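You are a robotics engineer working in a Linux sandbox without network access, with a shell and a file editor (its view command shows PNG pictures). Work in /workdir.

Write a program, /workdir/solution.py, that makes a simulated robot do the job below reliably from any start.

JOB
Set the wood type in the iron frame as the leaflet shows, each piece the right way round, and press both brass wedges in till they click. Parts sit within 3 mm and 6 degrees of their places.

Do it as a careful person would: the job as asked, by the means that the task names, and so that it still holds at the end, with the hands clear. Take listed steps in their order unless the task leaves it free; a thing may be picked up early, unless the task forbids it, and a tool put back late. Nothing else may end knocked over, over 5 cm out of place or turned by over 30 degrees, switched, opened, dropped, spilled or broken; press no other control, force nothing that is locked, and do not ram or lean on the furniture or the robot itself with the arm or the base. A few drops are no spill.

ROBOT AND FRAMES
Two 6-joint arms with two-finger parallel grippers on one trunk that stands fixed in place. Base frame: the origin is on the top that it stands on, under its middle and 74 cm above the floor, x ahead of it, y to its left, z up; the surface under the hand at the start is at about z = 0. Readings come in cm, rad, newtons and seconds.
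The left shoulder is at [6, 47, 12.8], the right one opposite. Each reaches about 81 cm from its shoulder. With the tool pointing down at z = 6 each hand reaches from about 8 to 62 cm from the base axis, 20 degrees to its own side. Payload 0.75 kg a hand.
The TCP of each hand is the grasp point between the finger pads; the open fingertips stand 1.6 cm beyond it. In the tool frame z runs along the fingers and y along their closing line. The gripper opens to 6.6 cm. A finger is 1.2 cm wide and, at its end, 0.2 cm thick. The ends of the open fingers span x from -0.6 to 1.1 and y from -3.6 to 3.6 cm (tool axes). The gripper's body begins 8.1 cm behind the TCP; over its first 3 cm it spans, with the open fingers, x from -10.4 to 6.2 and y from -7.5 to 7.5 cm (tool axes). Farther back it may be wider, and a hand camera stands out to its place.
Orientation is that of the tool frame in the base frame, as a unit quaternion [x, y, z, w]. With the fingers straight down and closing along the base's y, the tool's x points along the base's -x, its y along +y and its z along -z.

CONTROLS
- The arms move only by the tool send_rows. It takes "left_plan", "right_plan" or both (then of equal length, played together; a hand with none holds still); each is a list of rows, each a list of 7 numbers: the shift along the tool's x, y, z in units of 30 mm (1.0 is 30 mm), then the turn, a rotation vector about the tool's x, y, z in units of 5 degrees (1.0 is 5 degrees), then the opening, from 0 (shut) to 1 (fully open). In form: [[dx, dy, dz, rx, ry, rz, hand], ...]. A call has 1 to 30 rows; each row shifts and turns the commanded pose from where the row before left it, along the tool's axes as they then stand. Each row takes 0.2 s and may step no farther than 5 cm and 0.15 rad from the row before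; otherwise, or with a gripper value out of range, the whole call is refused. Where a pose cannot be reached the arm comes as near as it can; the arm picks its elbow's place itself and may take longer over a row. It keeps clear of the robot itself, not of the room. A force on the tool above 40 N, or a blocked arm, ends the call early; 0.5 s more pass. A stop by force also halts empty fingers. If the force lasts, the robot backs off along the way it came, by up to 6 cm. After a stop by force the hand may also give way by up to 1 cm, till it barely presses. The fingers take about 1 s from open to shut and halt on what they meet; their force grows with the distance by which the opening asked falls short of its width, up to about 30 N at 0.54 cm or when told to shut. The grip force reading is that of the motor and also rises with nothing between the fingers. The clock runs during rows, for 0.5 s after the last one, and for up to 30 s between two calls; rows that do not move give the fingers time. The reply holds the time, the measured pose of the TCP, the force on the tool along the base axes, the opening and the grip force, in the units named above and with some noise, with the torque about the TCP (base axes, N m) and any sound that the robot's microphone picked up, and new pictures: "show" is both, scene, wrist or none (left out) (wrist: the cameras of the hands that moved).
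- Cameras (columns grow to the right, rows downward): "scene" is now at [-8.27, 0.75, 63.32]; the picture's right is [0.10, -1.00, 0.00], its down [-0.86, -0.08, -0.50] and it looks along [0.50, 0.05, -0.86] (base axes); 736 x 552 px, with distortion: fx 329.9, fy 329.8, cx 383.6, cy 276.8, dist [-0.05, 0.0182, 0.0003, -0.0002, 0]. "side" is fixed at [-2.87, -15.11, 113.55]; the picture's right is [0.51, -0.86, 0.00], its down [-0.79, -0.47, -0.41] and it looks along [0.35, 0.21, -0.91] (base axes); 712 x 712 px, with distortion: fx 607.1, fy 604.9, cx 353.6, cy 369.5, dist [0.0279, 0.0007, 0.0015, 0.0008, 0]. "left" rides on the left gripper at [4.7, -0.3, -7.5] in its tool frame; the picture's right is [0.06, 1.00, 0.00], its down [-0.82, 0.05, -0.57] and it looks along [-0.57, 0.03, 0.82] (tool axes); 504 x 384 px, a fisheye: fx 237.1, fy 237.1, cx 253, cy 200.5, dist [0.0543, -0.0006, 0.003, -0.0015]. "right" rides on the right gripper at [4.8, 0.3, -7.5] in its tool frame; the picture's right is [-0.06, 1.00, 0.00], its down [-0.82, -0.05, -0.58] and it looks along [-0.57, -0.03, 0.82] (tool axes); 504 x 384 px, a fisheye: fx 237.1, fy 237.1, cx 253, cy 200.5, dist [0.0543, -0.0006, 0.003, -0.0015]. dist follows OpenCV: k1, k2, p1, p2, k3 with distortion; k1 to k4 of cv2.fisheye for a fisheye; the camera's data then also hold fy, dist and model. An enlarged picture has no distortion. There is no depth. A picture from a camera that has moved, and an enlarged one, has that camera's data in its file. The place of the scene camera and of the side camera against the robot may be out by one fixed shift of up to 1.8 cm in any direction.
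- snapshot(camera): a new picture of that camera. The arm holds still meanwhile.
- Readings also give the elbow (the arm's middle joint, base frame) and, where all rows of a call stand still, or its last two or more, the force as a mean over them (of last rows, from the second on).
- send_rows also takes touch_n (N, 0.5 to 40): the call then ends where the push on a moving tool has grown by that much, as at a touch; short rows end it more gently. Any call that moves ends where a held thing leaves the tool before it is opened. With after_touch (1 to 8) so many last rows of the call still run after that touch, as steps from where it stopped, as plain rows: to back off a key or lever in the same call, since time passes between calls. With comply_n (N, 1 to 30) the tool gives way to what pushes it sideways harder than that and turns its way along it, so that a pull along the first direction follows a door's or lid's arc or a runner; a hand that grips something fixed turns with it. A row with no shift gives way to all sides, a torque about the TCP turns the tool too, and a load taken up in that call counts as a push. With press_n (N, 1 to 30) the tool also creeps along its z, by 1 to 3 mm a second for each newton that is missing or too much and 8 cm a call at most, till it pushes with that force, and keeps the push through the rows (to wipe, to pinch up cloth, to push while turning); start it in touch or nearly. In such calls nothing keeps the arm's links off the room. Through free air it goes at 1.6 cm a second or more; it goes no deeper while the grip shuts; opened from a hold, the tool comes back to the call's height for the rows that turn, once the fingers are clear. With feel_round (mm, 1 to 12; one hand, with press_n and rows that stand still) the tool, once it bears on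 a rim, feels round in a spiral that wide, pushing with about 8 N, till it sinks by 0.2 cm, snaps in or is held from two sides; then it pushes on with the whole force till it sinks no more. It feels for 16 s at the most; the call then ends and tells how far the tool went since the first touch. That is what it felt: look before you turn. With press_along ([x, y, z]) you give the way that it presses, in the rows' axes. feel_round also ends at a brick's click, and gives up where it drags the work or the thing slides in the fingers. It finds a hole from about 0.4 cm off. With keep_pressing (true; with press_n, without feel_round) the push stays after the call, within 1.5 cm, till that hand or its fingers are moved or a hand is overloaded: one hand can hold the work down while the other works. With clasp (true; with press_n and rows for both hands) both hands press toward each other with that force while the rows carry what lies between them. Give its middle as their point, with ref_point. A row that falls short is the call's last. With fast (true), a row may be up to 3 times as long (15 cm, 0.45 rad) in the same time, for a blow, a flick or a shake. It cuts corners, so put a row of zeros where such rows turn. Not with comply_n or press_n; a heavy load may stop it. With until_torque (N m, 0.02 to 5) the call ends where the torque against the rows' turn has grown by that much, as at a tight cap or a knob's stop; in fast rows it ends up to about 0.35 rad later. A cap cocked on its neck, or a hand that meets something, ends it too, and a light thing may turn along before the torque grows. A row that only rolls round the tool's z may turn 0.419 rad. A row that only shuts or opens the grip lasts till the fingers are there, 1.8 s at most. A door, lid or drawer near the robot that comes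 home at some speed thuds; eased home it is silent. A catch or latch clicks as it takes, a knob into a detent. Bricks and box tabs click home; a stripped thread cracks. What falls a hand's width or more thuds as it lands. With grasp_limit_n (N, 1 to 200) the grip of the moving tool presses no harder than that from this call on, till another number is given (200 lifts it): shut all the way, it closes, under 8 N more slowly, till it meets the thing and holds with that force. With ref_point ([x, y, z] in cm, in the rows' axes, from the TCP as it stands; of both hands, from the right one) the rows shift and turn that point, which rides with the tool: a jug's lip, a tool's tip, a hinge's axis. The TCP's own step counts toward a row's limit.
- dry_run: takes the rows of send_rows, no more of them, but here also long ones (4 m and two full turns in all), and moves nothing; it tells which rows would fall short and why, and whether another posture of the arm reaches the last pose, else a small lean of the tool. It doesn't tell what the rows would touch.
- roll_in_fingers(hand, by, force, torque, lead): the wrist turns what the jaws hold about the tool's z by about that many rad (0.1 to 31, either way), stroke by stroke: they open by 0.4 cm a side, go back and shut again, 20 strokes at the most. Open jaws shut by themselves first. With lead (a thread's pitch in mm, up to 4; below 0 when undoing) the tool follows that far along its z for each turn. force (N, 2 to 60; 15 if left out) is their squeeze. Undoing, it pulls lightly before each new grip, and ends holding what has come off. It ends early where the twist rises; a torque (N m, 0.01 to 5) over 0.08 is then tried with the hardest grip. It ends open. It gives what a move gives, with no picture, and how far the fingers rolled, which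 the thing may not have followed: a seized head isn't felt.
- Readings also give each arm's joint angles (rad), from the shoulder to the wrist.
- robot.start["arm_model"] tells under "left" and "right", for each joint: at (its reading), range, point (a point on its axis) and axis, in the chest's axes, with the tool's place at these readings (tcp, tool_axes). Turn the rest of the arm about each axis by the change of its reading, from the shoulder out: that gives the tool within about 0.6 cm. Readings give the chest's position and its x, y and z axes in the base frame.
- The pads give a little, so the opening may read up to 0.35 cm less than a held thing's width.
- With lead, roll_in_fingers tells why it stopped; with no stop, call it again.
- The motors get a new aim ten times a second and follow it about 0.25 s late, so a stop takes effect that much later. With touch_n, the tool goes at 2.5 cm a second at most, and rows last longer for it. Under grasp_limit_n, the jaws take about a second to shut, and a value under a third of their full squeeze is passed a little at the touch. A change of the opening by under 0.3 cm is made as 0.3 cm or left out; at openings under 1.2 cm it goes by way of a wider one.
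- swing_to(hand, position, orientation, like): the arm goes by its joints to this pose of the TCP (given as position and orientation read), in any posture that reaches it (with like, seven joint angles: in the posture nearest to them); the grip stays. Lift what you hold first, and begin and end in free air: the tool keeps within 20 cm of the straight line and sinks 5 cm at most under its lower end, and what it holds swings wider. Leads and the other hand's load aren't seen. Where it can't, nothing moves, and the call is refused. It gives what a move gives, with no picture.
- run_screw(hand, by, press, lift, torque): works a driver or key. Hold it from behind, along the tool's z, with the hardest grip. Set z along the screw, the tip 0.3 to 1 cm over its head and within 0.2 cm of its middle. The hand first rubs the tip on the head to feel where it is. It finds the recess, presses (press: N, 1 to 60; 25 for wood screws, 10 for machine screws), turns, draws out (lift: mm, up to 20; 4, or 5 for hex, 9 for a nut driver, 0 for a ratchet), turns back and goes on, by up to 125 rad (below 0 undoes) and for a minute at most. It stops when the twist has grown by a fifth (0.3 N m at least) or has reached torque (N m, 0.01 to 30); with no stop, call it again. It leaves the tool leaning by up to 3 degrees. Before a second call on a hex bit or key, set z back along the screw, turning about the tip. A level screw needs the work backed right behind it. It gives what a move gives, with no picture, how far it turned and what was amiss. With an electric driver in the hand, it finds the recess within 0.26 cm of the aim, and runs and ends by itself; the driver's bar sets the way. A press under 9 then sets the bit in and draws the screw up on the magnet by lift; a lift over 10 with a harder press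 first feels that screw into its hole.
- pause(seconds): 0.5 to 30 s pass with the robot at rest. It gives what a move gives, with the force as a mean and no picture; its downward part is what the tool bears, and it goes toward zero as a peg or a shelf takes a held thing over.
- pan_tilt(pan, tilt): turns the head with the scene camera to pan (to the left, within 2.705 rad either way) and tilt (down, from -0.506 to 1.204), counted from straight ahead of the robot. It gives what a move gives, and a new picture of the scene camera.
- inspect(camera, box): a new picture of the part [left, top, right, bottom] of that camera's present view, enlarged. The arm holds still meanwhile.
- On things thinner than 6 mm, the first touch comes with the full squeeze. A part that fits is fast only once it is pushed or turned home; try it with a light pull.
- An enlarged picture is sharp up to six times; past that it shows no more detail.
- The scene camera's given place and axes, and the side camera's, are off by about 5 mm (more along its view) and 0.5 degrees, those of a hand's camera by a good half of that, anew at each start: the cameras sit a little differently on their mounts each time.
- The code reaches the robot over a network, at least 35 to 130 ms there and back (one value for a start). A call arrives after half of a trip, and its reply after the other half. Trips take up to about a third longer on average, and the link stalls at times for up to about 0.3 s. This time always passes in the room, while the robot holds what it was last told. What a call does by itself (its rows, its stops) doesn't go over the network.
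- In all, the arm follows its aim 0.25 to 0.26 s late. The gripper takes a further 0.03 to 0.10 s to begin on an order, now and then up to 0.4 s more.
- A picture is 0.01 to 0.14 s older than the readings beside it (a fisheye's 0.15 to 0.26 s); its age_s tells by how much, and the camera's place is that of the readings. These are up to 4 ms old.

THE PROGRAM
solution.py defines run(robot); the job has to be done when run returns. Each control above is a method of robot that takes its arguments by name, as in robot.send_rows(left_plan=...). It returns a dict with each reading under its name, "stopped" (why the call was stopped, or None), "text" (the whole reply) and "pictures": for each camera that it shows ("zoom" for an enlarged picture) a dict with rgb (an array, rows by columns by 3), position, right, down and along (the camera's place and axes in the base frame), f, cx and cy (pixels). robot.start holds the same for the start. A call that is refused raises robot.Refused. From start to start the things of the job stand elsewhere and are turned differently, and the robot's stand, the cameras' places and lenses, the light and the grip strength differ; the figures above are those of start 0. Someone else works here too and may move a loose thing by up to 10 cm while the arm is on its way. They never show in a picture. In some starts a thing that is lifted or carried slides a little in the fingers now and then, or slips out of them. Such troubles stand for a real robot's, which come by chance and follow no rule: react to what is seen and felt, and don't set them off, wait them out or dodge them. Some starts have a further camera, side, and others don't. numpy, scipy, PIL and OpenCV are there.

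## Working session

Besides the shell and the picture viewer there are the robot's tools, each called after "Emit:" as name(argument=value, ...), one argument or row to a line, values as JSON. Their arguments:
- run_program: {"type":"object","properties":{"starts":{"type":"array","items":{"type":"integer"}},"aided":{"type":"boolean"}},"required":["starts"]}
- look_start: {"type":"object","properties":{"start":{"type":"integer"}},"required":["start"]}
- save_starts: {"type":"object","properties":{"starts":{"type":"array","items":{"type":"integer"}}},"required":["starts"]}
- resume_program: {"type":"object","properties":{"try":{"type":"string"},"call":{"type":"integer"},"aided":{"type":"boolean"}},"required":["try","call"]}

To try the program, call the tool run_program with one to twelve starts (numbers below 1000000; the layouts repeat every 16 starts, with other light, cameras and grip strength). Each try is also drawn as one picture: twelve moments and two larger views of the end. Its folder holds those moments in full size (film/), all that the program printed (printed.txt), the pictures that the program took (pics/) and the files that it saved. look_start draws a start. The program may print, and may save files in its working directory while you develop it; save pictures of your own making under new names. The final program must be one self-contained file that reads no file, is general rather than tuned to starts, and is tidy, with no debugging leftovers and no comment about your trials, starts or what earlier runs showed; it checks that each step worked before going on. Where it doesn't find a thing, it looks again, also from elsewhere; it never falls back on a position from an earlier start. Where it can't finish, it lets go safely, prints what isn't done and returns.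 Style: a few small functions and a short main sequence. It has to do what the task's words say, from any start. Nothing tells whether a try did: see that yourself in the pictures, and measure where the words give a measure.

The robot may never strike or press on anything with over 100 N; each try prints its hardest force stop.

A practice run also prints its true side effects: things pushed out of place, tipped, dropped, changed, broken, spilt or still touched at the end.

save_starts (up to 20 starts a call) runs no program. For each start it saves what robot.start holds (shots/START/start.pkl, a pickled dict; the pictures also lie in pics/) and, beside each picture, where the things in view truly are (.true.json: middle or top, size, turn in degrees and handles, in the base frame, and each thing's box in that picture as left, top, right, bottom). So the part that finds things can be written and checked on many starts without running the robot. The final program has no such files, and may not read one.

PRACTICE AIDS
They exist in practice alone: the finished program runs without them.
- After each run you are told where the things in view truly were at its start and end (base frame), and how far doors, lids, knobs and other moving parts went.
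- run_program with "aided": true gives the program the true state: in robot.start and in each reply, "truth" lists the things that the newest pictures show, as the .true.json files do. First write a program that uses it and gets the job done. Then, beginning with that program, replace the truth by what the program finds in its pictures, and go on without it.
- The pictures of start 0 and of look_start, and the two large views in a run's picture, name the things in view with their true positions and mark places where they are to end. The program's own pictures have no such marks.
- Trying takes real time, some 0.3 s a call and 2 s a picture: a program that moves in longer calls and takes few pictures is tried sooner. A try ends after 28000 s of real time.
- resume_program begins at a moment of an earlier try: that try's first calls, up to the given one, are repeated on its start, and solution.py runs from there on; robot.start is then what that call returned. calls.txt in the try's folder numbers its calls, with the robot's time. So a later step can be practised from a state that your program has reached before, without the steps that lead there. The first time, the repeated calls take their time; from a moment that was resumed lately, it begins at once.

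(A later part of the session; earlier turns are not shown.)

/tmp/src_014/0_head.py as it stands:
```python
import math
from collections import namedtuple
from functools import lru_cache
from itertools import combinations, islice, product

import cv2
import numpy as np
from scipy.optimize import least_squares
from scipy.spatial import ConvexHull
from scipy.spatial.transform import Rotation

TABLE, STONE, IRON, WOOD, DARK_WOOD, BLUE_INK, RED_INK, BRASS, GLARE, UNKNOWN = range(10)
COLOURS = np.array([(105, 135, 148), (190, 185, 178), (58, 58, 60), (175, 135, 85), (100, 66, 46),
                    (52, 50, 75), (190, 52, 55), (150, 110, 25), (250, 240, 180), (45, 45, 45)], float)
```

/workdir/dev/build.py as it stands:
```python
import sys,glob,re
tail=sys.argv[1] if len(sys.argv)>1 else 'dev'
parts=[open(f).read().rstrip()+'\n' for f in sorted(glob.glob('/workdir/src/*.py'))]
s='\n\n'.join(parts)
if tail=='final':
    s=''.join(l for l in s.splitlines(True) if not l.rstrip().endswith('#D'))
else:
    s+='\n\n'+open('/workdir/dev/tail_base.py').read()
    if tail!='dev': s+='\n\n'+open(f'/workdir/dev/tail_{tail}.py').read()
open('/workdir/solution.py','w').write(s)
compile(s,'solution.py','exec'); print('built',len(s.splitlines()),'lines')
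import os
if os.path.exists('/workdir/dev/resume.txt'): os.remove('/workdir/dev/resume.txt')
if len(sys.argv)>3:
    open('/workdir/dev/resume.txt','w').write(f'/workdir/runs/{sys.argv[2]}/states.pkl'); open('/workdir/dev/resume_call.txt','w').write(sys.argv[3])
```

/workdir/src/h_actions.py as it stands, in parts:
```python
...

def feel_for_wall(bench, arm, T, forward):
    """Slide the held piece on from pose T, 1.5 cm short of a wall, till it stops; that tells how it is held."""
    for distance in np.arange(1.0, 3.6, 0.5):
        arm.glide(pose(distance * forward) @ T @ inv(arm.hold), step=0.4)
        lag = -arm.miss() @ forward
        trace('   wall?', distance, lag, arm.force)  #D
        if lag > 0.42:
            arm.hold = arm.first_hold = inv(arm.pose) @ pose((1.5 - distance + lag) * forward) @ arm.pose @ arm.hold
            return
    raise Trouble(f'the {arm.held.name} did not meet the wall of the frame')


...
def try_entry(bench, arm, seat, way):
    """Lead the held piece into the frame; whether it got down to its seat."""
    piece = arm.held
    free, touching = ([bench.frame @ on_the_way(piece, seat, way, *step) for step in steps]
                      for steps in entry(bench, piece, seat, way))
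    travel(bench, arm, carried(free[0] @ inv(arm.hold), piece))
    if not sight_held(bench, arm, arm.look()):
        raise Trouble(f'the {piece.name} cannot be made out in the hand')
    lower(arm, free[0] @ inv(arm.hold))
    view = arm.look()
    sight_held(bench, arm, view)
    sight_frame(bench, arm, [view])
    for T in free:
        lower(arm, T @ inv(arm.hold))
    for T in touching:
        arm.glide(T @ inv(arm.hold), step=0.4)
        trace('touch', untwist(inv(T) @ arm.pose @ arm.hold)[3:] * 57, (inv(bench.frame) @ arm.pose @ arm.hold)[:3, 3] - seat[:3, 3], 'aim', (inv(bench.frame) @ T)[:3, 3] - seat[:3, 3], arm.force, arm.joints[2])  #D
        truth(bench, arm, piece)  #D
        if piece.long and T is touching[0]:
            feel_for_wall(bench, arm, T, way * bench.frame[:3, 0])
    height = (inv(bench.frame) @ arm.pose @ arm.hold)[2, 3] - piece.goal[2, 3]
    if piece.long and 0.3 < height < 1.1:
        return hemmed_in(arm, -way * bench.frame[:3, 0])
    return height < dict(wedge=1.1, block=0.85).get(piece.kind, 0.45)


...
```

```bash
cd /workdir && python dev/build.py final && awk 'length>120' solution.py; python -m pyflakes solution.py 2>&1 | head; grep -n "trace\|keep(\|truth\|save_state\|open(" solution.py | head; cat src/0_head.py; sed -n 70,125p src/a_geometry.py; cat src/b_vision.py
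```

```text
built 1976 lines
python3.13: No module named pyflakes
1121:    def in_the_open(self, points):
1138:                and self.in_the_open(points) and self.clearance(fingers, obstacles) > finger_gap
1286:            if off_the_robot(points) and bench.in_the_open(points) and bench.clearance(points, obstacles) > 0.3:
"""Set the wood type in the iron frame as the leaflet shows, and press both brass wedges in till they click.

The head finds the frame and the pieces; each hand then learns its own errors from views of the frame. A piece is
looked at before it is taken, in the hand, and in its place. After any trouble the hands are emptied, everything is
looked for again, and the leaflet's steps are taken up where they stand. Lengths are in cm and angles in rad.
"""
import math
from collections import Counter, namedtuple
from functools import cached_property, lru_cache, partial
from itertools import combinations, islice, product

import cv2
import numpy as np
from scipy.linalg import block_diag
from scipy.optimize import least_squares
from scipy.spatial import ConvexHull
from scipy.spatial.transform import Rotation

TABLE, STONE, IRON, WOOD, DARK_WOOD, BLUE_INK, RED_INK, BRASS, GLARE, UNKNOWN = range(10)
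COLOURS = np.array([(105, 135, 148), (190, 185, 178), (58, 58, 60), (175, 135, 85), (100, 66, 46),
                    (52, 50, 75), (190, 52, 55), (150, 110, 25), (250, 240, 180), (45, 45, 45)], float)
        planes = np.unique(ConvexHull(self.corners).equations.round(6), axis=0)
        self.normals, self.offsets = planes[:, :3], planes[:, 3]
        on = np.abs(self.corners @ self.normals.T + self.offsets) < 1e-4
        self.edges = [(self.corners[i], self.corners[j]) for i, j in combinations(range(len(on)), 2)
                      if (on[i] & on[j]).sum() >= 2]

    def hit(self, origin, rays):
        """How far each ray goes till it enters (inf if it misses), and through which face."""
        speed = rays @ self.normals.T
        t = -(self.normals @ origin + self.offsets) / np.where(np.abs(speed) < 1e-12, 1e-12, speed)
        entries = np.where(speed < 0, t, -np.inf)
        enter, leave = entries.max(1), np.where(speed >= 0, t, np.inf).min(1)
        return np.where((enter < leave) & (enter > 0), enter, np.inf), entries.argmax(1)


def prism(outline, z0, z1, material):
    return Solid([(x, y, z) for z in (z0, z1) for x, y in outline], material)


def oblong(x0, x1, y0, y1):
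    return [(x0, y0), (x1, y0), (x1, y1), (x0, y1)]


def box(x0, x1, y0, y1, z0, z1, material):
    return prism(oblong(x0, x1, y0, y1), z0, z1, material)


class Shape:
    """A rigid thing made of convex solids, with points spread along their edges."""

    def __init__(self, solids, spacing=0.25):
        self.solids = solids
        self.corners = np.vstack([s.corners for s in solids])
        points, tangents = [], []
        for a, b in (edge for s in solids for edge in s.edges):
            n = int(round(np.linalg.norm(b - a) / spacing))
            points += [a + (b - a) * (i + 0.5) / n for i in range(n)]
            tangents += [unit(b - a)] * n
        self.points, self.tangents = np.array(points), np.array(tangents)
        self.middle = (self.corners.min(0) + self.corners.max(0)) / 2
        self.radius = np.linalg.norm(self.corners - self.middle, axis=1).max()


def cast(bodies, rays):
    """For unit rays from the origin: depth, material and face normal of the first (shape, pose) hit."""
    depth, material, normal = np.full(len(rays), np.inf), np.full(len(rays), TABLE), np.zeros((len(rays), 3))
    for shape, T in bodies:
        middle = apply(T, shape.middle)
        near = np.flatnonzero(middle @ middle - (rays @ middle) ** 2 <= shape.radius ** 2)
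        origin, local = inv(T)[:3, 3], rays[near] @ T[:3, :3]
        for solid in shape.solids if len(near) else ():
            t, face = solid.hit(origin, local)
            first = t < depth[near]
            k = near[first]
            depth[k], material[k], normal[k] = t[first], solid.material, solid.normals[face[first]] @ T[:3, :3].T
    return depth, material, normal
# ---------------------------------------------------------------- pictures and edge fits

FISHEYE_RIM = 1.15


def tone(rgb):
    """Colours on a scale on which a colour cast or a shadow only adds a constant."""
    return np.log(np.asarray(rgb, np.float32) + 12)


class View:
    """A picture with its lens; `pose` is the camera's place as the robot reports it."""

    def __init__(self, picture):
        self.rgb = picture['rgb']
        self.tones = cv2.GaussianBlur(tone(self.rgb), (0, 0), 0.7)
        axes = np.column_stack([picture['right'], picture['down'], picture['along']])
        self.pose = pose(picture['position'], Rotation.from_matrix(axes).as_matrix())
        self.focal = np.array([picture['f'], picture.get('fy', picture['f'])])
        self.centre = np.array([picture['cx'], picture['cy']])
        self.fisheye = picture.get('model') == 'fisheye'
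        self.dist = np.array(picture.get('dist', np.zeros(5)), float)
        self.size, self.fingers = np.array(self.rgb.shape[1::-1]), []

    def project(self, points):
        """Pixels of points given in the camera's axes."""
        xy, z, k = points[..., :2], points[..., 2:], self.dist
        if self.fisheye:
            a = np.minimum(np.arctan2(np.linalg.norm(xy, axis=-1, keepdims=True), z), 1.7)
            xy = unit(xy) * a * np.polyval([k[3], k[2], k[1], k[0], 1], a * a)
        else:
            xy = xy / np.maximum(z, 1e-3)
            r2 = (xy * xy).sum(-1, keepdims=True)
            p = np.array([k[3], k[2]])
            xy = xy * (np.polyval([k[4], k[1], k[0], 1], np.minimum(r2, 4)) + 2 * (xy @ p)[..., None]) + r2 * p
        return xy * self.focal + self.centre

    def rays(self, pixels):
        """Unit rays, in the camera's axes, through pixels."""
        K = np.array([[self.focal[0], 0, self.centre[0]], [0, self.focal[1], self.centre[1]], [0, 0, 1]])
        undistort = cv2.fisheye.undistortPoints if self.fisheye else cv2.undistortPoints
        xy = undistort(np.array(pixels, float).reshape(-1, 1, 2), K, self.dist).reshape(-1, 2)
        return unit(np.c_[xy, np.ones(len(xy))])

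    def shows(self, pixels, margin=3):
        inside = ((pixels > margin) & (pixels < self.size - 1 - margin)).all(-1)
        if self.fisheye:
            inside &= np.linalg.norm((pixels - self.centre) / self.focal, axis=-1) < FISHEYE_RIM
        return inside

    @cached_property
    def clear(self):
        """A picture, a quarter of the view's size, of where the fingers leave the view free."""
        pixels = np.stack(np.meshgrid(*(np.arange(0, size, 4) for size in self.size)), -1)
        free = np.isinf(cast(self.fingers, self.rays(pixels))[0]).reshape(pixels.shape[:2])
        return (free & self.shows(pixels)).astype(np.float32)

    def box_round(self, points, smallest):
        """A part of the picture, of its own proportions, that holds points given in the camera's axes."""
        pixels = self.project(points)
        half = self.size * np.clip((np.ptp(pixels, axis=0) / self.size).max(), smallest, 1) / 2
        middle = np.clip((pixels.min(0) + pixels.max(0)) / 2, half, self.size - half)
        return [int(edge) for edge in np.r_[middle - half, middle + half]]

    def sample(self, pixels, image=None):
        """The tones at a 2-d array of pixels."""
        pixels = np.clip(pixels, -1e4, 1e4).astype(np.float32)
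        return cv2.remap(self.tones if image is None else image, pixels[..., 0], pixels[..., 1],
                         cv2.INTER_LINEAR, borderMode=cv2.BORDER_REPLICATE)


class Edges:
    """The edge points of a shape at pose T (camera axes) that a view should show, with the colour step at each."""

    def __init__(self, view, shape, T, others=(), gap=1.0, creases=False):
        bodies = [(shape, T), *others]
        points = apply(T, shape.points)
        pixels = view.project(points)
        along = view.project(points + 0.01 * shape.tangents @ T[:3, :3].T) - pixels
        keep = np.flatnonzero(view.shows(pixels) & (points[:, 2] > 0.5))
        distance = np.linalg.norm(points[keep], axis=1)
        keep = keep[cast(bodies, unit(points[keep]))[0] > distance - 0.02]
        rays = unit(points[keep])
        across = unit(np.cross(rays, shape.tangents[keep] @ T[:3, :3].T)) * gap / view.focal[0]
        normals = unit(along[keep] @ np.array([[0, 1], [-1, 0]]))
        normals *= np.sign(((view.project(rays + across) - pixels[keep]) * normals).sum(1))[:, None]
        (depth0, before, face0), (depth1, after, face1) = (cast(bodies, unit(rays + k * across)) for k in (-1, 1))
        crease = (before == after) & ((face0 * face1).sum(1) < 0.97) & (before != TABLE) & creases
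        good = ((before != after) | crease) & (before != UNKNOWN) & (after != UNKNOWN)
        step = tone(COLOURS)[after] - tone(COLOURS)[before]
        first, second = np.minimum(before, after), np.maximum(before, after)
        hue_only = (first == STONE) & np.isin(second, (WOOD, DARK_WOOD))  # in a shadow, stone is darker than wood
        step = np.where(crease[:, None], 1.0, step - np.where(hue_only, 1, 0.5)[:, None] * step.mean(1, keepdims=True))
        self.view, self.points, self.pixels = view, shape.points[keep[good]], pixels[keep[good]]
        self.normals, self.steps, self.creases = normals[good], unit(step[good]), crease[good]
        self.outward = (np.where(depth0 < depth1, 1.0, -1.0) * ~crease)[good]
        self.either_way = np.where(crease, 1.0, 0.5 * ((first == TABLE) & (second == BRASS)))[good, None]

    def slopes(self, reach):
        """The slope of the expected colour step at each whole pixel along each point's normal.

        At a crease, and at brass, which may be black or glaring, a step in brightness counts either way."""
        line = self.pixels[:, None] + np.arange(-reach - 1, reach + 2)[:, None] * self.normals[:, None]
        side = (self.normals @ np.array([[0, 1], [-1, 0]]))[:, None]
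        tones = sum(self.view.sample(line + k * side) for k in (-1.2, 0, 1.2)) / 3
        change = (tones[:, 2:] - tones[:, :-2]) / 2
        slope, brightness = np.einsum('nkc,nc->nk', change, self.steps), np.abs(change.sum(-1)) / math.sqrt(3)
        return np.where(self.either_way > 0, np.maximum(slope, self.either_way * brightness), slope)

    def find(self, reach):
        """The offset of the likeliest edge within reach of each point, and how much to trust it."""
        slope = self.slopes(reach + 4)
        soft = np.maximum(slope[:, :-6] + slope[:, 6:], 0) / 2  # a shadow's edge slopes as much beside its middle
        slope = slope[:, 3:-3]
        left, mid, right = slope[:, :-2], slope[:, 1:-1], slope[:, 2:]
        offsets = np.arange(-reach, reach + 1)
        merit = np.where((mid >= left) & (mid > right), mid - soft[:, 1:-1], 0) / (1 + (offsets / reach) ** 2)
        n, k = np.arange(len(merit)), merit.argmax(1)
        bend = np.minimum(left[n, k] - 2 * mid[n, k] + right[n, k], -1e-9)
        fraction = np.clip(0.5 * (left[n, k] - right[n, k]) / bend, -0.5, 0.5)
        return offsets[k] + fraction, np.clip((merit[n, k] - 0.012) / 0.04, 0, 1)

    def scores(self, poses, blur):
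        """For each pose of the shape, how well the blurred picture slopes across its edges where nothing hides them."""
        if not len(self.points):
            return np.zeros(len(poses))
        image = cv2.GaussianBlur(self.view.tones, (0, 0), blur)
        pick = slice(None, None, 1 + len(self.points) // 200)
        pixels = self.view.project(apply_all(poses, self.points[pick]))
        half = self.normals[pick] * blur
        step = self.view.sample(pixels + half, image) - self.view.sample(pixels - half, image)
        step = np.clip(np.einsum('knc,nc->kn', step, self.steps[pick]), -0.1, 0.35)
        return (step * self.view.sample(pixels / 4, self.view.clear)).mean(1)


class Fit:
    """A shape's pose in the camera's axes, refined from T on its edges.

    `spread` is how far the pose may be off T (cm and rad, in the shape's axes as `axes` turns them); `share` is the
    part of the edge points that were found where the pose puts them, `ends` the same for the shape's two ends
    along x, and `merit` counts the creases as well.
    Shadows and glare make a thing look a little larger or smaller, so that is a seventh unknown."""

    def __init__(self, view, shape, T, spread, others=(), reaches=(10, 6, 4, 2, 2), axes=np.eye(3)):
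        scaled = block_diag(axes, axes, 1) / np.r_[spread, 0.7][:, None]
        prior, start = scaled.T @ scaled, T
        self.share, self.count, self.ends, self.merit, self.information = 0.0, 0, 0.0, 0.0, np.zeros((6, 6))
        for reach in reaches:
            edges = Edges(view, shape, T, others, creases=reach <= 4)
            if len(edges.points) < 12:
                self.share, self.count, self.merit = 0.0, 0, 0.0
                break
            offsets, trust = edges.find(reach)
            trust = trust * np.where(edges.creases, 0.4, 1.0)
            J = np.column_stack([((view.project(apply(T @ twist(d), edges.points)) - edges.pixels)
                                  * edges.normals).sum(1) for d in np.eye(6) * 1e-4]) / 1e-4
            J, so_far, step = np.c_[J, edges.outward], np.r_[untwist(inv(start) @ T), 0], np.zeros(7)
            for scale in np.geomspace(reach, max(0.7, reach / 5), 8):
                weights = trust / (1 + ((J @ step - offsets) / scale) ** 2) ** 2
                weights *= 100 / max(100, weights.sum())
                information = J.T @ (J * weights[:, None])
                step = np.linalg.solve(information + prior, J.T @ (weights * offsets) - prior @ so_far)
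            T, self.information = T @ twist(step[:6]), information[:6, :6]
            found = (np.abs(J @ step - offsets) < 1.0) & (trust > 0.2)
            self.count = int(found[~edges.creases].sum())
            self.share, self.merit = self.count / max(1, (~edges.creases).sum()), found.sum() / (len(found) + 30)
            at_ends = (np.abs(edges.points[:, 0]) > shape.corners[:, 0].max() - 0.01) & ~edges.creases
            self.ends = found[at_ends].mean() if at_ends.sum() > 4 else 1.0
        self.pose = T


def search(view, shape, T, angle, spread, others=(), tries=4):
    """Fit a shape when the camera may point up to `angle` (rad) off, by drawing poses ever closer round the best."""
    edges, random, fits = Edges(view, shape, T, others), np.random.default_rng(0), []
    while len(fits) < tries and not (fits and fits[-1].share > 0.85):
        mean, scatter = np.zeros(6), np.diag([8 * angle] * 3 + [angle / 2] * 3) ** 2
        for blur in np.geomspace(max(2.0, angle * view.focal[0] / (4 + 2 * len(fits))), 1.5, 7):
            steps = random.multivariate_normal(mean, scatter, 700)
            best = steps[np.argsort(-edges.scores(twist(steps) @ T, blur))[:35]]
            mean, scatter = best.mean(0), 1.4 * np.cov(best.T)
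        fits.append(Fit(view, shape, twist(best[0]) @ T, spread, others, reaches=(10, 6, 4, 2, 2)))
    return max(fits, key=lambda fit: fit.share * min(fit.count, 100))
```

```bash
cd /workdir && cat src/e_finding.py; python - <<'E'
import ast,re
s=open('/workdir/solution.py').read(); t=ast.parse(s)
names=[]
for n in ast.walk(t):
    if isinstance(n,(ast.FunctionDef,ast.ClassDef)): names.append(n.name)
for n in t.body:
    if isinstance(n,ast.Assign):
        for x in ast.walk(n.targets[0]):
            if isinstance(x,ast.Name): names.append(x.id)
    if isinstance(n,(ast.Import,ast.ImportFrom)): names+=[a.asname or a.name for a in n.names]
print('unused:',[n for n in set(names) if len(re.findall(r'\b'+n+r'\b',s))<2])
at={n.attr for n in ast.walk(t) if isinstance(n,ast.Attribute) and isinstance(n.ctx,ast.Store)}-{n.attr for n in ast.walk(t) if isinstance(n,ast.Attribute) and isinstance(n.ctx,ast.Load)}
print('attrs never read',at)
for f in ast.walk(t):
    if isinstance(f,ast.FunctionDef):
        st={n.id for n in ast.walk(f) if isinstance(n,ast.Name) and isinstance(n.ctx,ast.Store)}|{a.arg for a in f.args.args}
        ld={n.id for n in ast.walk(f) if isinstance(n,ast.Name) and isinstance(n.ctx,ast.Load)}
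        if st-ld-{'_','self'}: print(f.name,st-ld-{'_','self'})
print(sorted(((f.end_lineno-f.lineno+1,f.name) for f in ast.walk(t) if isinstance(f,ast.FunctionDef)),reverse=True)[:8])
E
```

```text
# ---------------------------------------------------------------- finding things on the table

# Typical looks of the materials against the mat: red over green, green over blue, and brightness.
LOOKS = {TABLE: [(0, 0, 0), (0.02, 0.01, -0.7)], STONE: [(0.18, 0.1, 0.35)], IRON: [(0.16, 0.04, -0.7)],
         WOOD: [(0.28, 0.28, -0.7), (0.35, 0.37, -0.2), (0.41, 0.47, 0), (0.33, 0.36, 0.4)],
         DARK_WOOD: [(0.33, 0.17, -0.85), (0.42, 0.25, -0.65), (0.49, 0.33, -0.45)],
         BLUE_INK: [(0.15, -0.16, -0.67)], RED_INK: [(1.2, 0.03, -0.4), (0.8, 0.12, -0.3)],
         BRASS: [(0.27, 0.8, -0.7), (0.43, 1.07, -0.4), (0.3, 0.65, 0.5)],
         GLARE: [(0.18, 0.32, 0.2), (0.12, 0.23, 0.35), (0.15, 0.3, 0.65)]}
# What it counts when a material (row) is expected and another (column) is seen.
AGREEMENT = np.array([[0, 0, 0, 0, 0, 0, 0, 0, 0],
                      [-1, 1, -0.5, 0, 0, 0, 0, 0, 0.3],
                      [-1, -1, 1, 0, 0, 0.5, 0, 0, -1],
                      [-1, -0.7, -0.6, 1, 0.6, -0.4, -0.4, -0.2, 1],
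                      [-1, -1, -0.6, 0.3, 1, -0.5, -0.5, -0.5, -0.5],
                      [-1, -1, 0, -0.4, -0.2, 1, -0.5, -0.5, -0.5],
                      [-1, -1, -1, -0.4, -0.2, -0.5, 1, -0.5, -0.5],
                      [-1, -0.1, -0.6, 0, -0.5, -0.5, -0.5, 1, 0.9]], np.float32)
UPRIGHT = np.eye(3)
ON_SIDE = [rot('x', np.pi / 2), rot('x', -np.pi / 2)]
ON_FLANK = [rot('y', np.pi / 2), rot('y', -np.pi / 2)]
ON_TAPER = [rot('x', side * math.atan2(0.92, 0.5)) for side in (1, -1)]
UPSIDE_DOWN = rot('x', np.pi)
USUAL_RESTS = dict(block=[UPRIGHT], strip=[UPRIGHT], stick=[UPRIGHT], wedge=[ON_SIDE[0], UPRIGHT])
ALL_RESTS = dict(block=[UPRIGHT, *ON_SIDE, *ON_FLANK, UPSIDE_DOWN], strip=[UPRIGHT, ON_SIDE[0], UPSIDE_DOWN],
                 stick=[UPRIGHT, ON_SIDE[0]], wedge=[ON_SIDE[0], UPRIGHT, ON_TAPER[0], ON_FLANK[0], UPSIDE_DOWN])


def hues(tones):
    return np.stack([tones[..., 0] - tones[..., 1], tones[..., 1] - tones[..., 2], tones.mean(-1)], -1)


def material_chances(view, pixels):
    """For a 2-d array of pixels, the chance of each material."""
    every = hues(view.tones[::4, ::4]).reshape(-1, 3)
    warmth = every[:, 0] + every[:, 1]
    mat = np.median(every[warmth < np.percentile(warmth, 8) + 0.05], axis=0)
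    seen = hues(view.sample(pixels)) - mat
    distances = np.stack([np.min([np.linalg.norm((seen - look) * (1, 1, 0.13), axis=-1) for look in LOOKS[m]], 0)
                          for m in range(UNKNOWN)], -1)
    chances = np.exp((distances.min(-1, keepdims=True) - distances) / 0.02)
    return chances / chances.sum(-1, keepdims=True)


def resting(piece, rest, x, y, yaw, floor=0.0):
    return pose((x, y, floor - (piece.shape.corners @ rest[2]).min()), rot('z', yaw) @ rest)


def nearest_rest(piece, T):
    rests = [UPRIGHT, *ON_SIDE, *ON_FLANK, UPSIDE_DOWN] + ON_TAPER * (piece.kind == 'wedge')
    return max(rests, key=lambda rest: rest[2] @ T[2, :3])


def tipped(T, up, new_up):
    """T turned the least about its own middle so that one direction in the room becomes another."""
    turn = Rotation.from_rotvec(unit(np.cross(up, new_up)) * math.acos(min(1, np.dot(up, new_up))))
    return pose(T[:3, 3], turn.as_matrix() @ T[:3, :3])


def levelled(piece, T):
    return tipped(T, T[:3, :3] @ nearest_rest(piece, T)[2], (0, 0, 1))


def lies_flat(piece, T):
    """Whether a piece at pose T lies level on the table or on the stone."""
    foot = apply(T, piece.shape.corners)[:, 2].min()
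    return nearest_rest(piece, T)[2] @ T[2, :3] > 0.999 and min(abs(foot), abs(foot - STONE_TOP)) < 0.35


def settled(piece, T, bodies):
    """The level pose T, raised and tilted till the piece is at rest on the table and on some bodies."""
    inset = np.where(np.abs(T[2, :3]) > 0.3, 1, 1 - 0.5 / piece.size)
    offsets, sky = piece.shape.points[::4] * inset @ T[:3, :3].T, np.array([*T[:2, 3], 500])
    depth = cast([(shape, pose(-sky) @ P) for shape, P in bodies], unit(offsets * (1, 1, 0) - (0, 0, sky[2])))[0]
    needs = np.c_[offsets[:, :2], np.maximum(0, sky[2] - depth) - offsets[:, 2]]
    planes = ConvexHull(np.vstack([needs, (0, 0, -sky[2])])).equations
    plane = min(planes[planes[:, 2] > 0.1], key=lambda plane: -plane[3] / plane[2])
    return tipped(pose((*T[:2, 3], -plane[3] / plane[2]), T[:3, :3]), (0, 0, 1), plane[:3])


def likeliest(view, camera, shape, T, others):
    """The few poses, slid and turned a little from T on a level, at which a view best shows the shape's edges."""
    steps = np.array(list(product(range(-8, 9), range(-8, 9), range(-3, 4))))
    poses = twist(0.1 * np.c_[steps[:, :2], np.zeros((len(steps), 3)), steps[:, 2] / shape.radius])
    poses = inv(camera) @ pose(T[:3, 3]) @ poses @ pose(turn=T[:3, :3])
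    scores = Edges(view, shape, inv(camera) @ T, others).scores(poses, 1.5)
    for _ in range(3):
        best = scores.argmax()
        scores[np.abs(steps - steps[best])[:, :2].max(1) < 2] = -1
        yield poses[best]


def lookalikes(piece, T):
    """The other poses in which a piece would rest with much the same outline as at T."""
    if piece.kind == 'wedge' and np.abs(T[2, :3]).max() > 0.95:
        turns = [T[:3, :3] @ rot('x', quarter * np.pi / 2) for quarter in (1, 2, 3)]
    else:
        turns = [] if piece.symmetric and abs(T[2, 2]) > 0.9 else [swivelled(T, np.pi)[:3, :3]]
    return [raised(pose(T[:3, 3], turn), (np.abs(turn[2]) - np.abs(T[2, :3])) @ piece.size / 2) for turn in turns]


def fit_resting(view, camera, piece, poses, others=(), doubt=None, lift=0.03):
    """Fit a piece that rests near one of some poses; a lookalike is taken if it fits better by `doubt`."""
    def best_fit(near):
        starts = [inv(camera) @ near[0]] + [P for T in near for P in likeliest(view, camera, piece.shape, T, others)]
        spread = [0.3, 0.3, lift, 0.003, 0.003, 0.1] if level else [0.3, 0.3, 0.2, 0.15, 0.4 / piece.size[0], 0.1]
        fits = [Fit(view, piece.shape, T, spread, others, (4, 3, 2, 2), nearest_rest(piece, near[0])) for T in starts]
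        return max(fits, key=lambda fit: fit.merit + 0.1 * piece.long * fit.ends)

    level = lies_flat(piece, poses[0])
    best = best_fit(poses)
    if doubt is not None and level:
        rivals = [best_fit(near) for near in zip(*(lookalikes(piece, T) for T in poses))]
        trace('      merits', piece.name, best.merit, *[fit.merit for fit in rivals])  #D
        best = max([best] + rivals, key=lambda fit: fit.merit + doubt * (fit is best))
    return levelled(piece, camera @ best.pose) if level else camera @ best.pose, best


class Chart:
    """What a view shows of the table between two corners, laid out flat at `scale` cells a centimetre."""

    def __init__(self, view, camera, low, high, scale, level=1.0):
        self.view, self.camera, self.eye = view, camera, camera[:3, 3]
        self.low, self.scale, self.level = np.array(low, float), scale, level
        xs, ys = (np.arange(a, b, 1 / scale) for a, b in zip(low, high))
        self.places = np.stack(np.meshgrid(xs, ys, [level]), -1)[:, :, 0]
        points = apply(inv(camera), self.places)
        pixels = view.project(points)
        self.seen = view.shows(pixels, 1) & (points[..., 2] > 0)
        self.seen &= np.isinf(cast(view.fingers, unit(points.reshape(-1, 3)))[0]).reshape(self.seen.shape)
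        self.chances = (material_chances(view, pixels) * self.seen[..., None]).astype(np.float32)

    def paint(self, shape, T):
        """A picture of the shape's materials, and the cell of its corner."""
        outlines = []
        for solid in shape.solids if apply(inv(T), self.eye)[2] > shape.middle[2] else shape.solids[::-1]:
            way = apply(T, solid.corners) - self.eye
            places = self.eye[:2] + way[:, :2] * (self.level - self.eye[2]) / np.minimum(way[:, 2:], -0.5)
            sixteenths = ((places - self.low) * self.scale * 16).astype(np.int32)
            outlines.append((cv2.convexHull(sixteenths)[:, 0], solid.material))
        corners = np.vstack([outline for outline, _ in outlines]) // 16
        corner, size = corners.min(0), np.ptp(corners, axis=0) + 2
        picture = np.zeros(size[::-1] * 3, np.uint8)
        for outline, material in outlines:
            cv2.fillConvexPoly(picture, (outline - 16 * corner) * 3 + 16, material, shift=4)
        return picture[1::3, 1::3], corner

    def compare(self, bodies):
        """For each cell, how far off the first of some bodies is, and how well its material agrees with the view."""
        rays = unit(self.places.reshape(-1, 3) - self.eye)
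        depth, material, _ = cast([(shape, pose(-self.eye) @ T) for shape, T in bodies], rays)
        return depth.reshape(self.seen.shape), (AGREEMENT[material].reshape(self.chances.shape) * self.chances).sum(-1)

    def share(self, shape, T):
        """How well the colours agree with a shape at pose T, from -1 to 1."""
        depth, agreement = self.compare([(shape, T)])
        return agreement.sum() / max(self.chances[np.isfinite(depth)].sum(), self.scale ** 2)

    def blank(self, bodies):
        """Blank out what known bodies account for."""
        depth, agreement = self.compare(bodies)
        covered, cell = np.isfinite(depth), np.ones((3, 3))
        odd = cv2.morphologyEx((covered & (agreement < 0.25)).astype(np.uint8), cv2.MORPH_OPEN, cell)
        self.chances[cv2.dilate(covered.astype(np.uint8), cell) > odd] = 0
        return self

    def match(self, shape, poses):
        """Slide the shape over the chart in each pose; the best area of agreement, its share of the shape, the pose."""
        gains, best = self.chances @ AGREEMENT.T, (0.0, 0.0, poses[0])
        for T in poses:
            picture, corner = self.paint(shape, T)
            if (np.array(picture.shape) > self.seen.shape).any():
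                continue
            total = sum(cv2.matchTemplate(gains[..., m].copy(), (picture == m).astype(np.float32), cv2.TM_CCORR)
                        for m in {solid.material for solid in shape.solids})
            _, gain, _, at = cv2.minMaxLoc(total)
            if gain / self.scale ** 2 > best[0]:
                under = self.chances[at[1]:at[1] + picture.shape[0], at[0]:at[0] + picture.shape[1]][picture > 0]
                share = gain / max(under.sum(), 0.65 * len(under))
                best = gain / self.scale ** 2, share, pose((*((at - corner) / self.scale), 0)) @ T
        return best

    def match_piece(self, piece, rests, floor=0.0):
        """`match` for a piece at any turn, done once more near the best find."""
        x, y = self.places.mean((0, 1))[:2]
        step = np.radians(3 if piece.long else 12)
        poses = [resting(piece, rest, x, y, yaw, floor) for rest in rests
                 for yaw in np.arange(0, np.pi if piece.symmetric and abs(rest[2, 2]) > 0.9 else 2 * np.pi, step)]
        T = self.match(piece.shape, poses)[2]
        return self.match(piece.shape, [swivelled(T, part * step) for part in np.linspace(-0.5, 0.5, 5)])

    def coloured_area(self):
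        return self.chances[..., WOOD:].sum() / self.scale ** 2

    def blobs(self):
        """The corners of each patch that has the colours of pieces, and how much of its rim is mat."""
        coloured = (self.chances[..., WOOD:].sum(-1) > 0.5).astype(np.uint8)
        count, labels = cv2.connectedComponents(cv2.morphologyEx(coloured, cv2.MORPH_CLOSE, np.ones((3, 3))))
        for patch in (labels == k for k in range(1, count)):
            rim = (cv2.dilate(patch.astype(np.uint8), np.ones((7, 7))) > 0) & ~patch
            if 3 < patch.sum() / self.scale ** 2 < 250 and self.seen[rim].all():
                places = self.places[patch][:, :2]
                yield places.min(0), places.max(0), self.chances[rim][:, TABLE].mean()
unused: ['run']
attrs never read set()
feel_for_wall {'bench'}
[(29, 'route'), (27, 'glyph_outlines'), (26, '__init__'), (24, 'relay_move'), (23, 'sight_held'), (23, 'recognise'), (23, 'push'), (23, '__init__')]
```

```bash
cd /workdir && sed -i 's/def feel_for_wall(bench, arm, T, forward)/def feel_for_wall(arm, T, forward)/; s/feel_for_wall(bench, arm, T, way/feel_for_wall(arm, T, way/' src/h_actions.py && python dev/build.py final && awk 'length>120' solution.py; grep -n "feel_for_wall" solution.py; cp solution.py dev/versions/final_v2.py
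```

```text
built 1976 lines
1726:def feel_for_wall(arm, T, forward):
1763:            feel_for_wall(arm, T, way * bench.frame[:3, 0])
```

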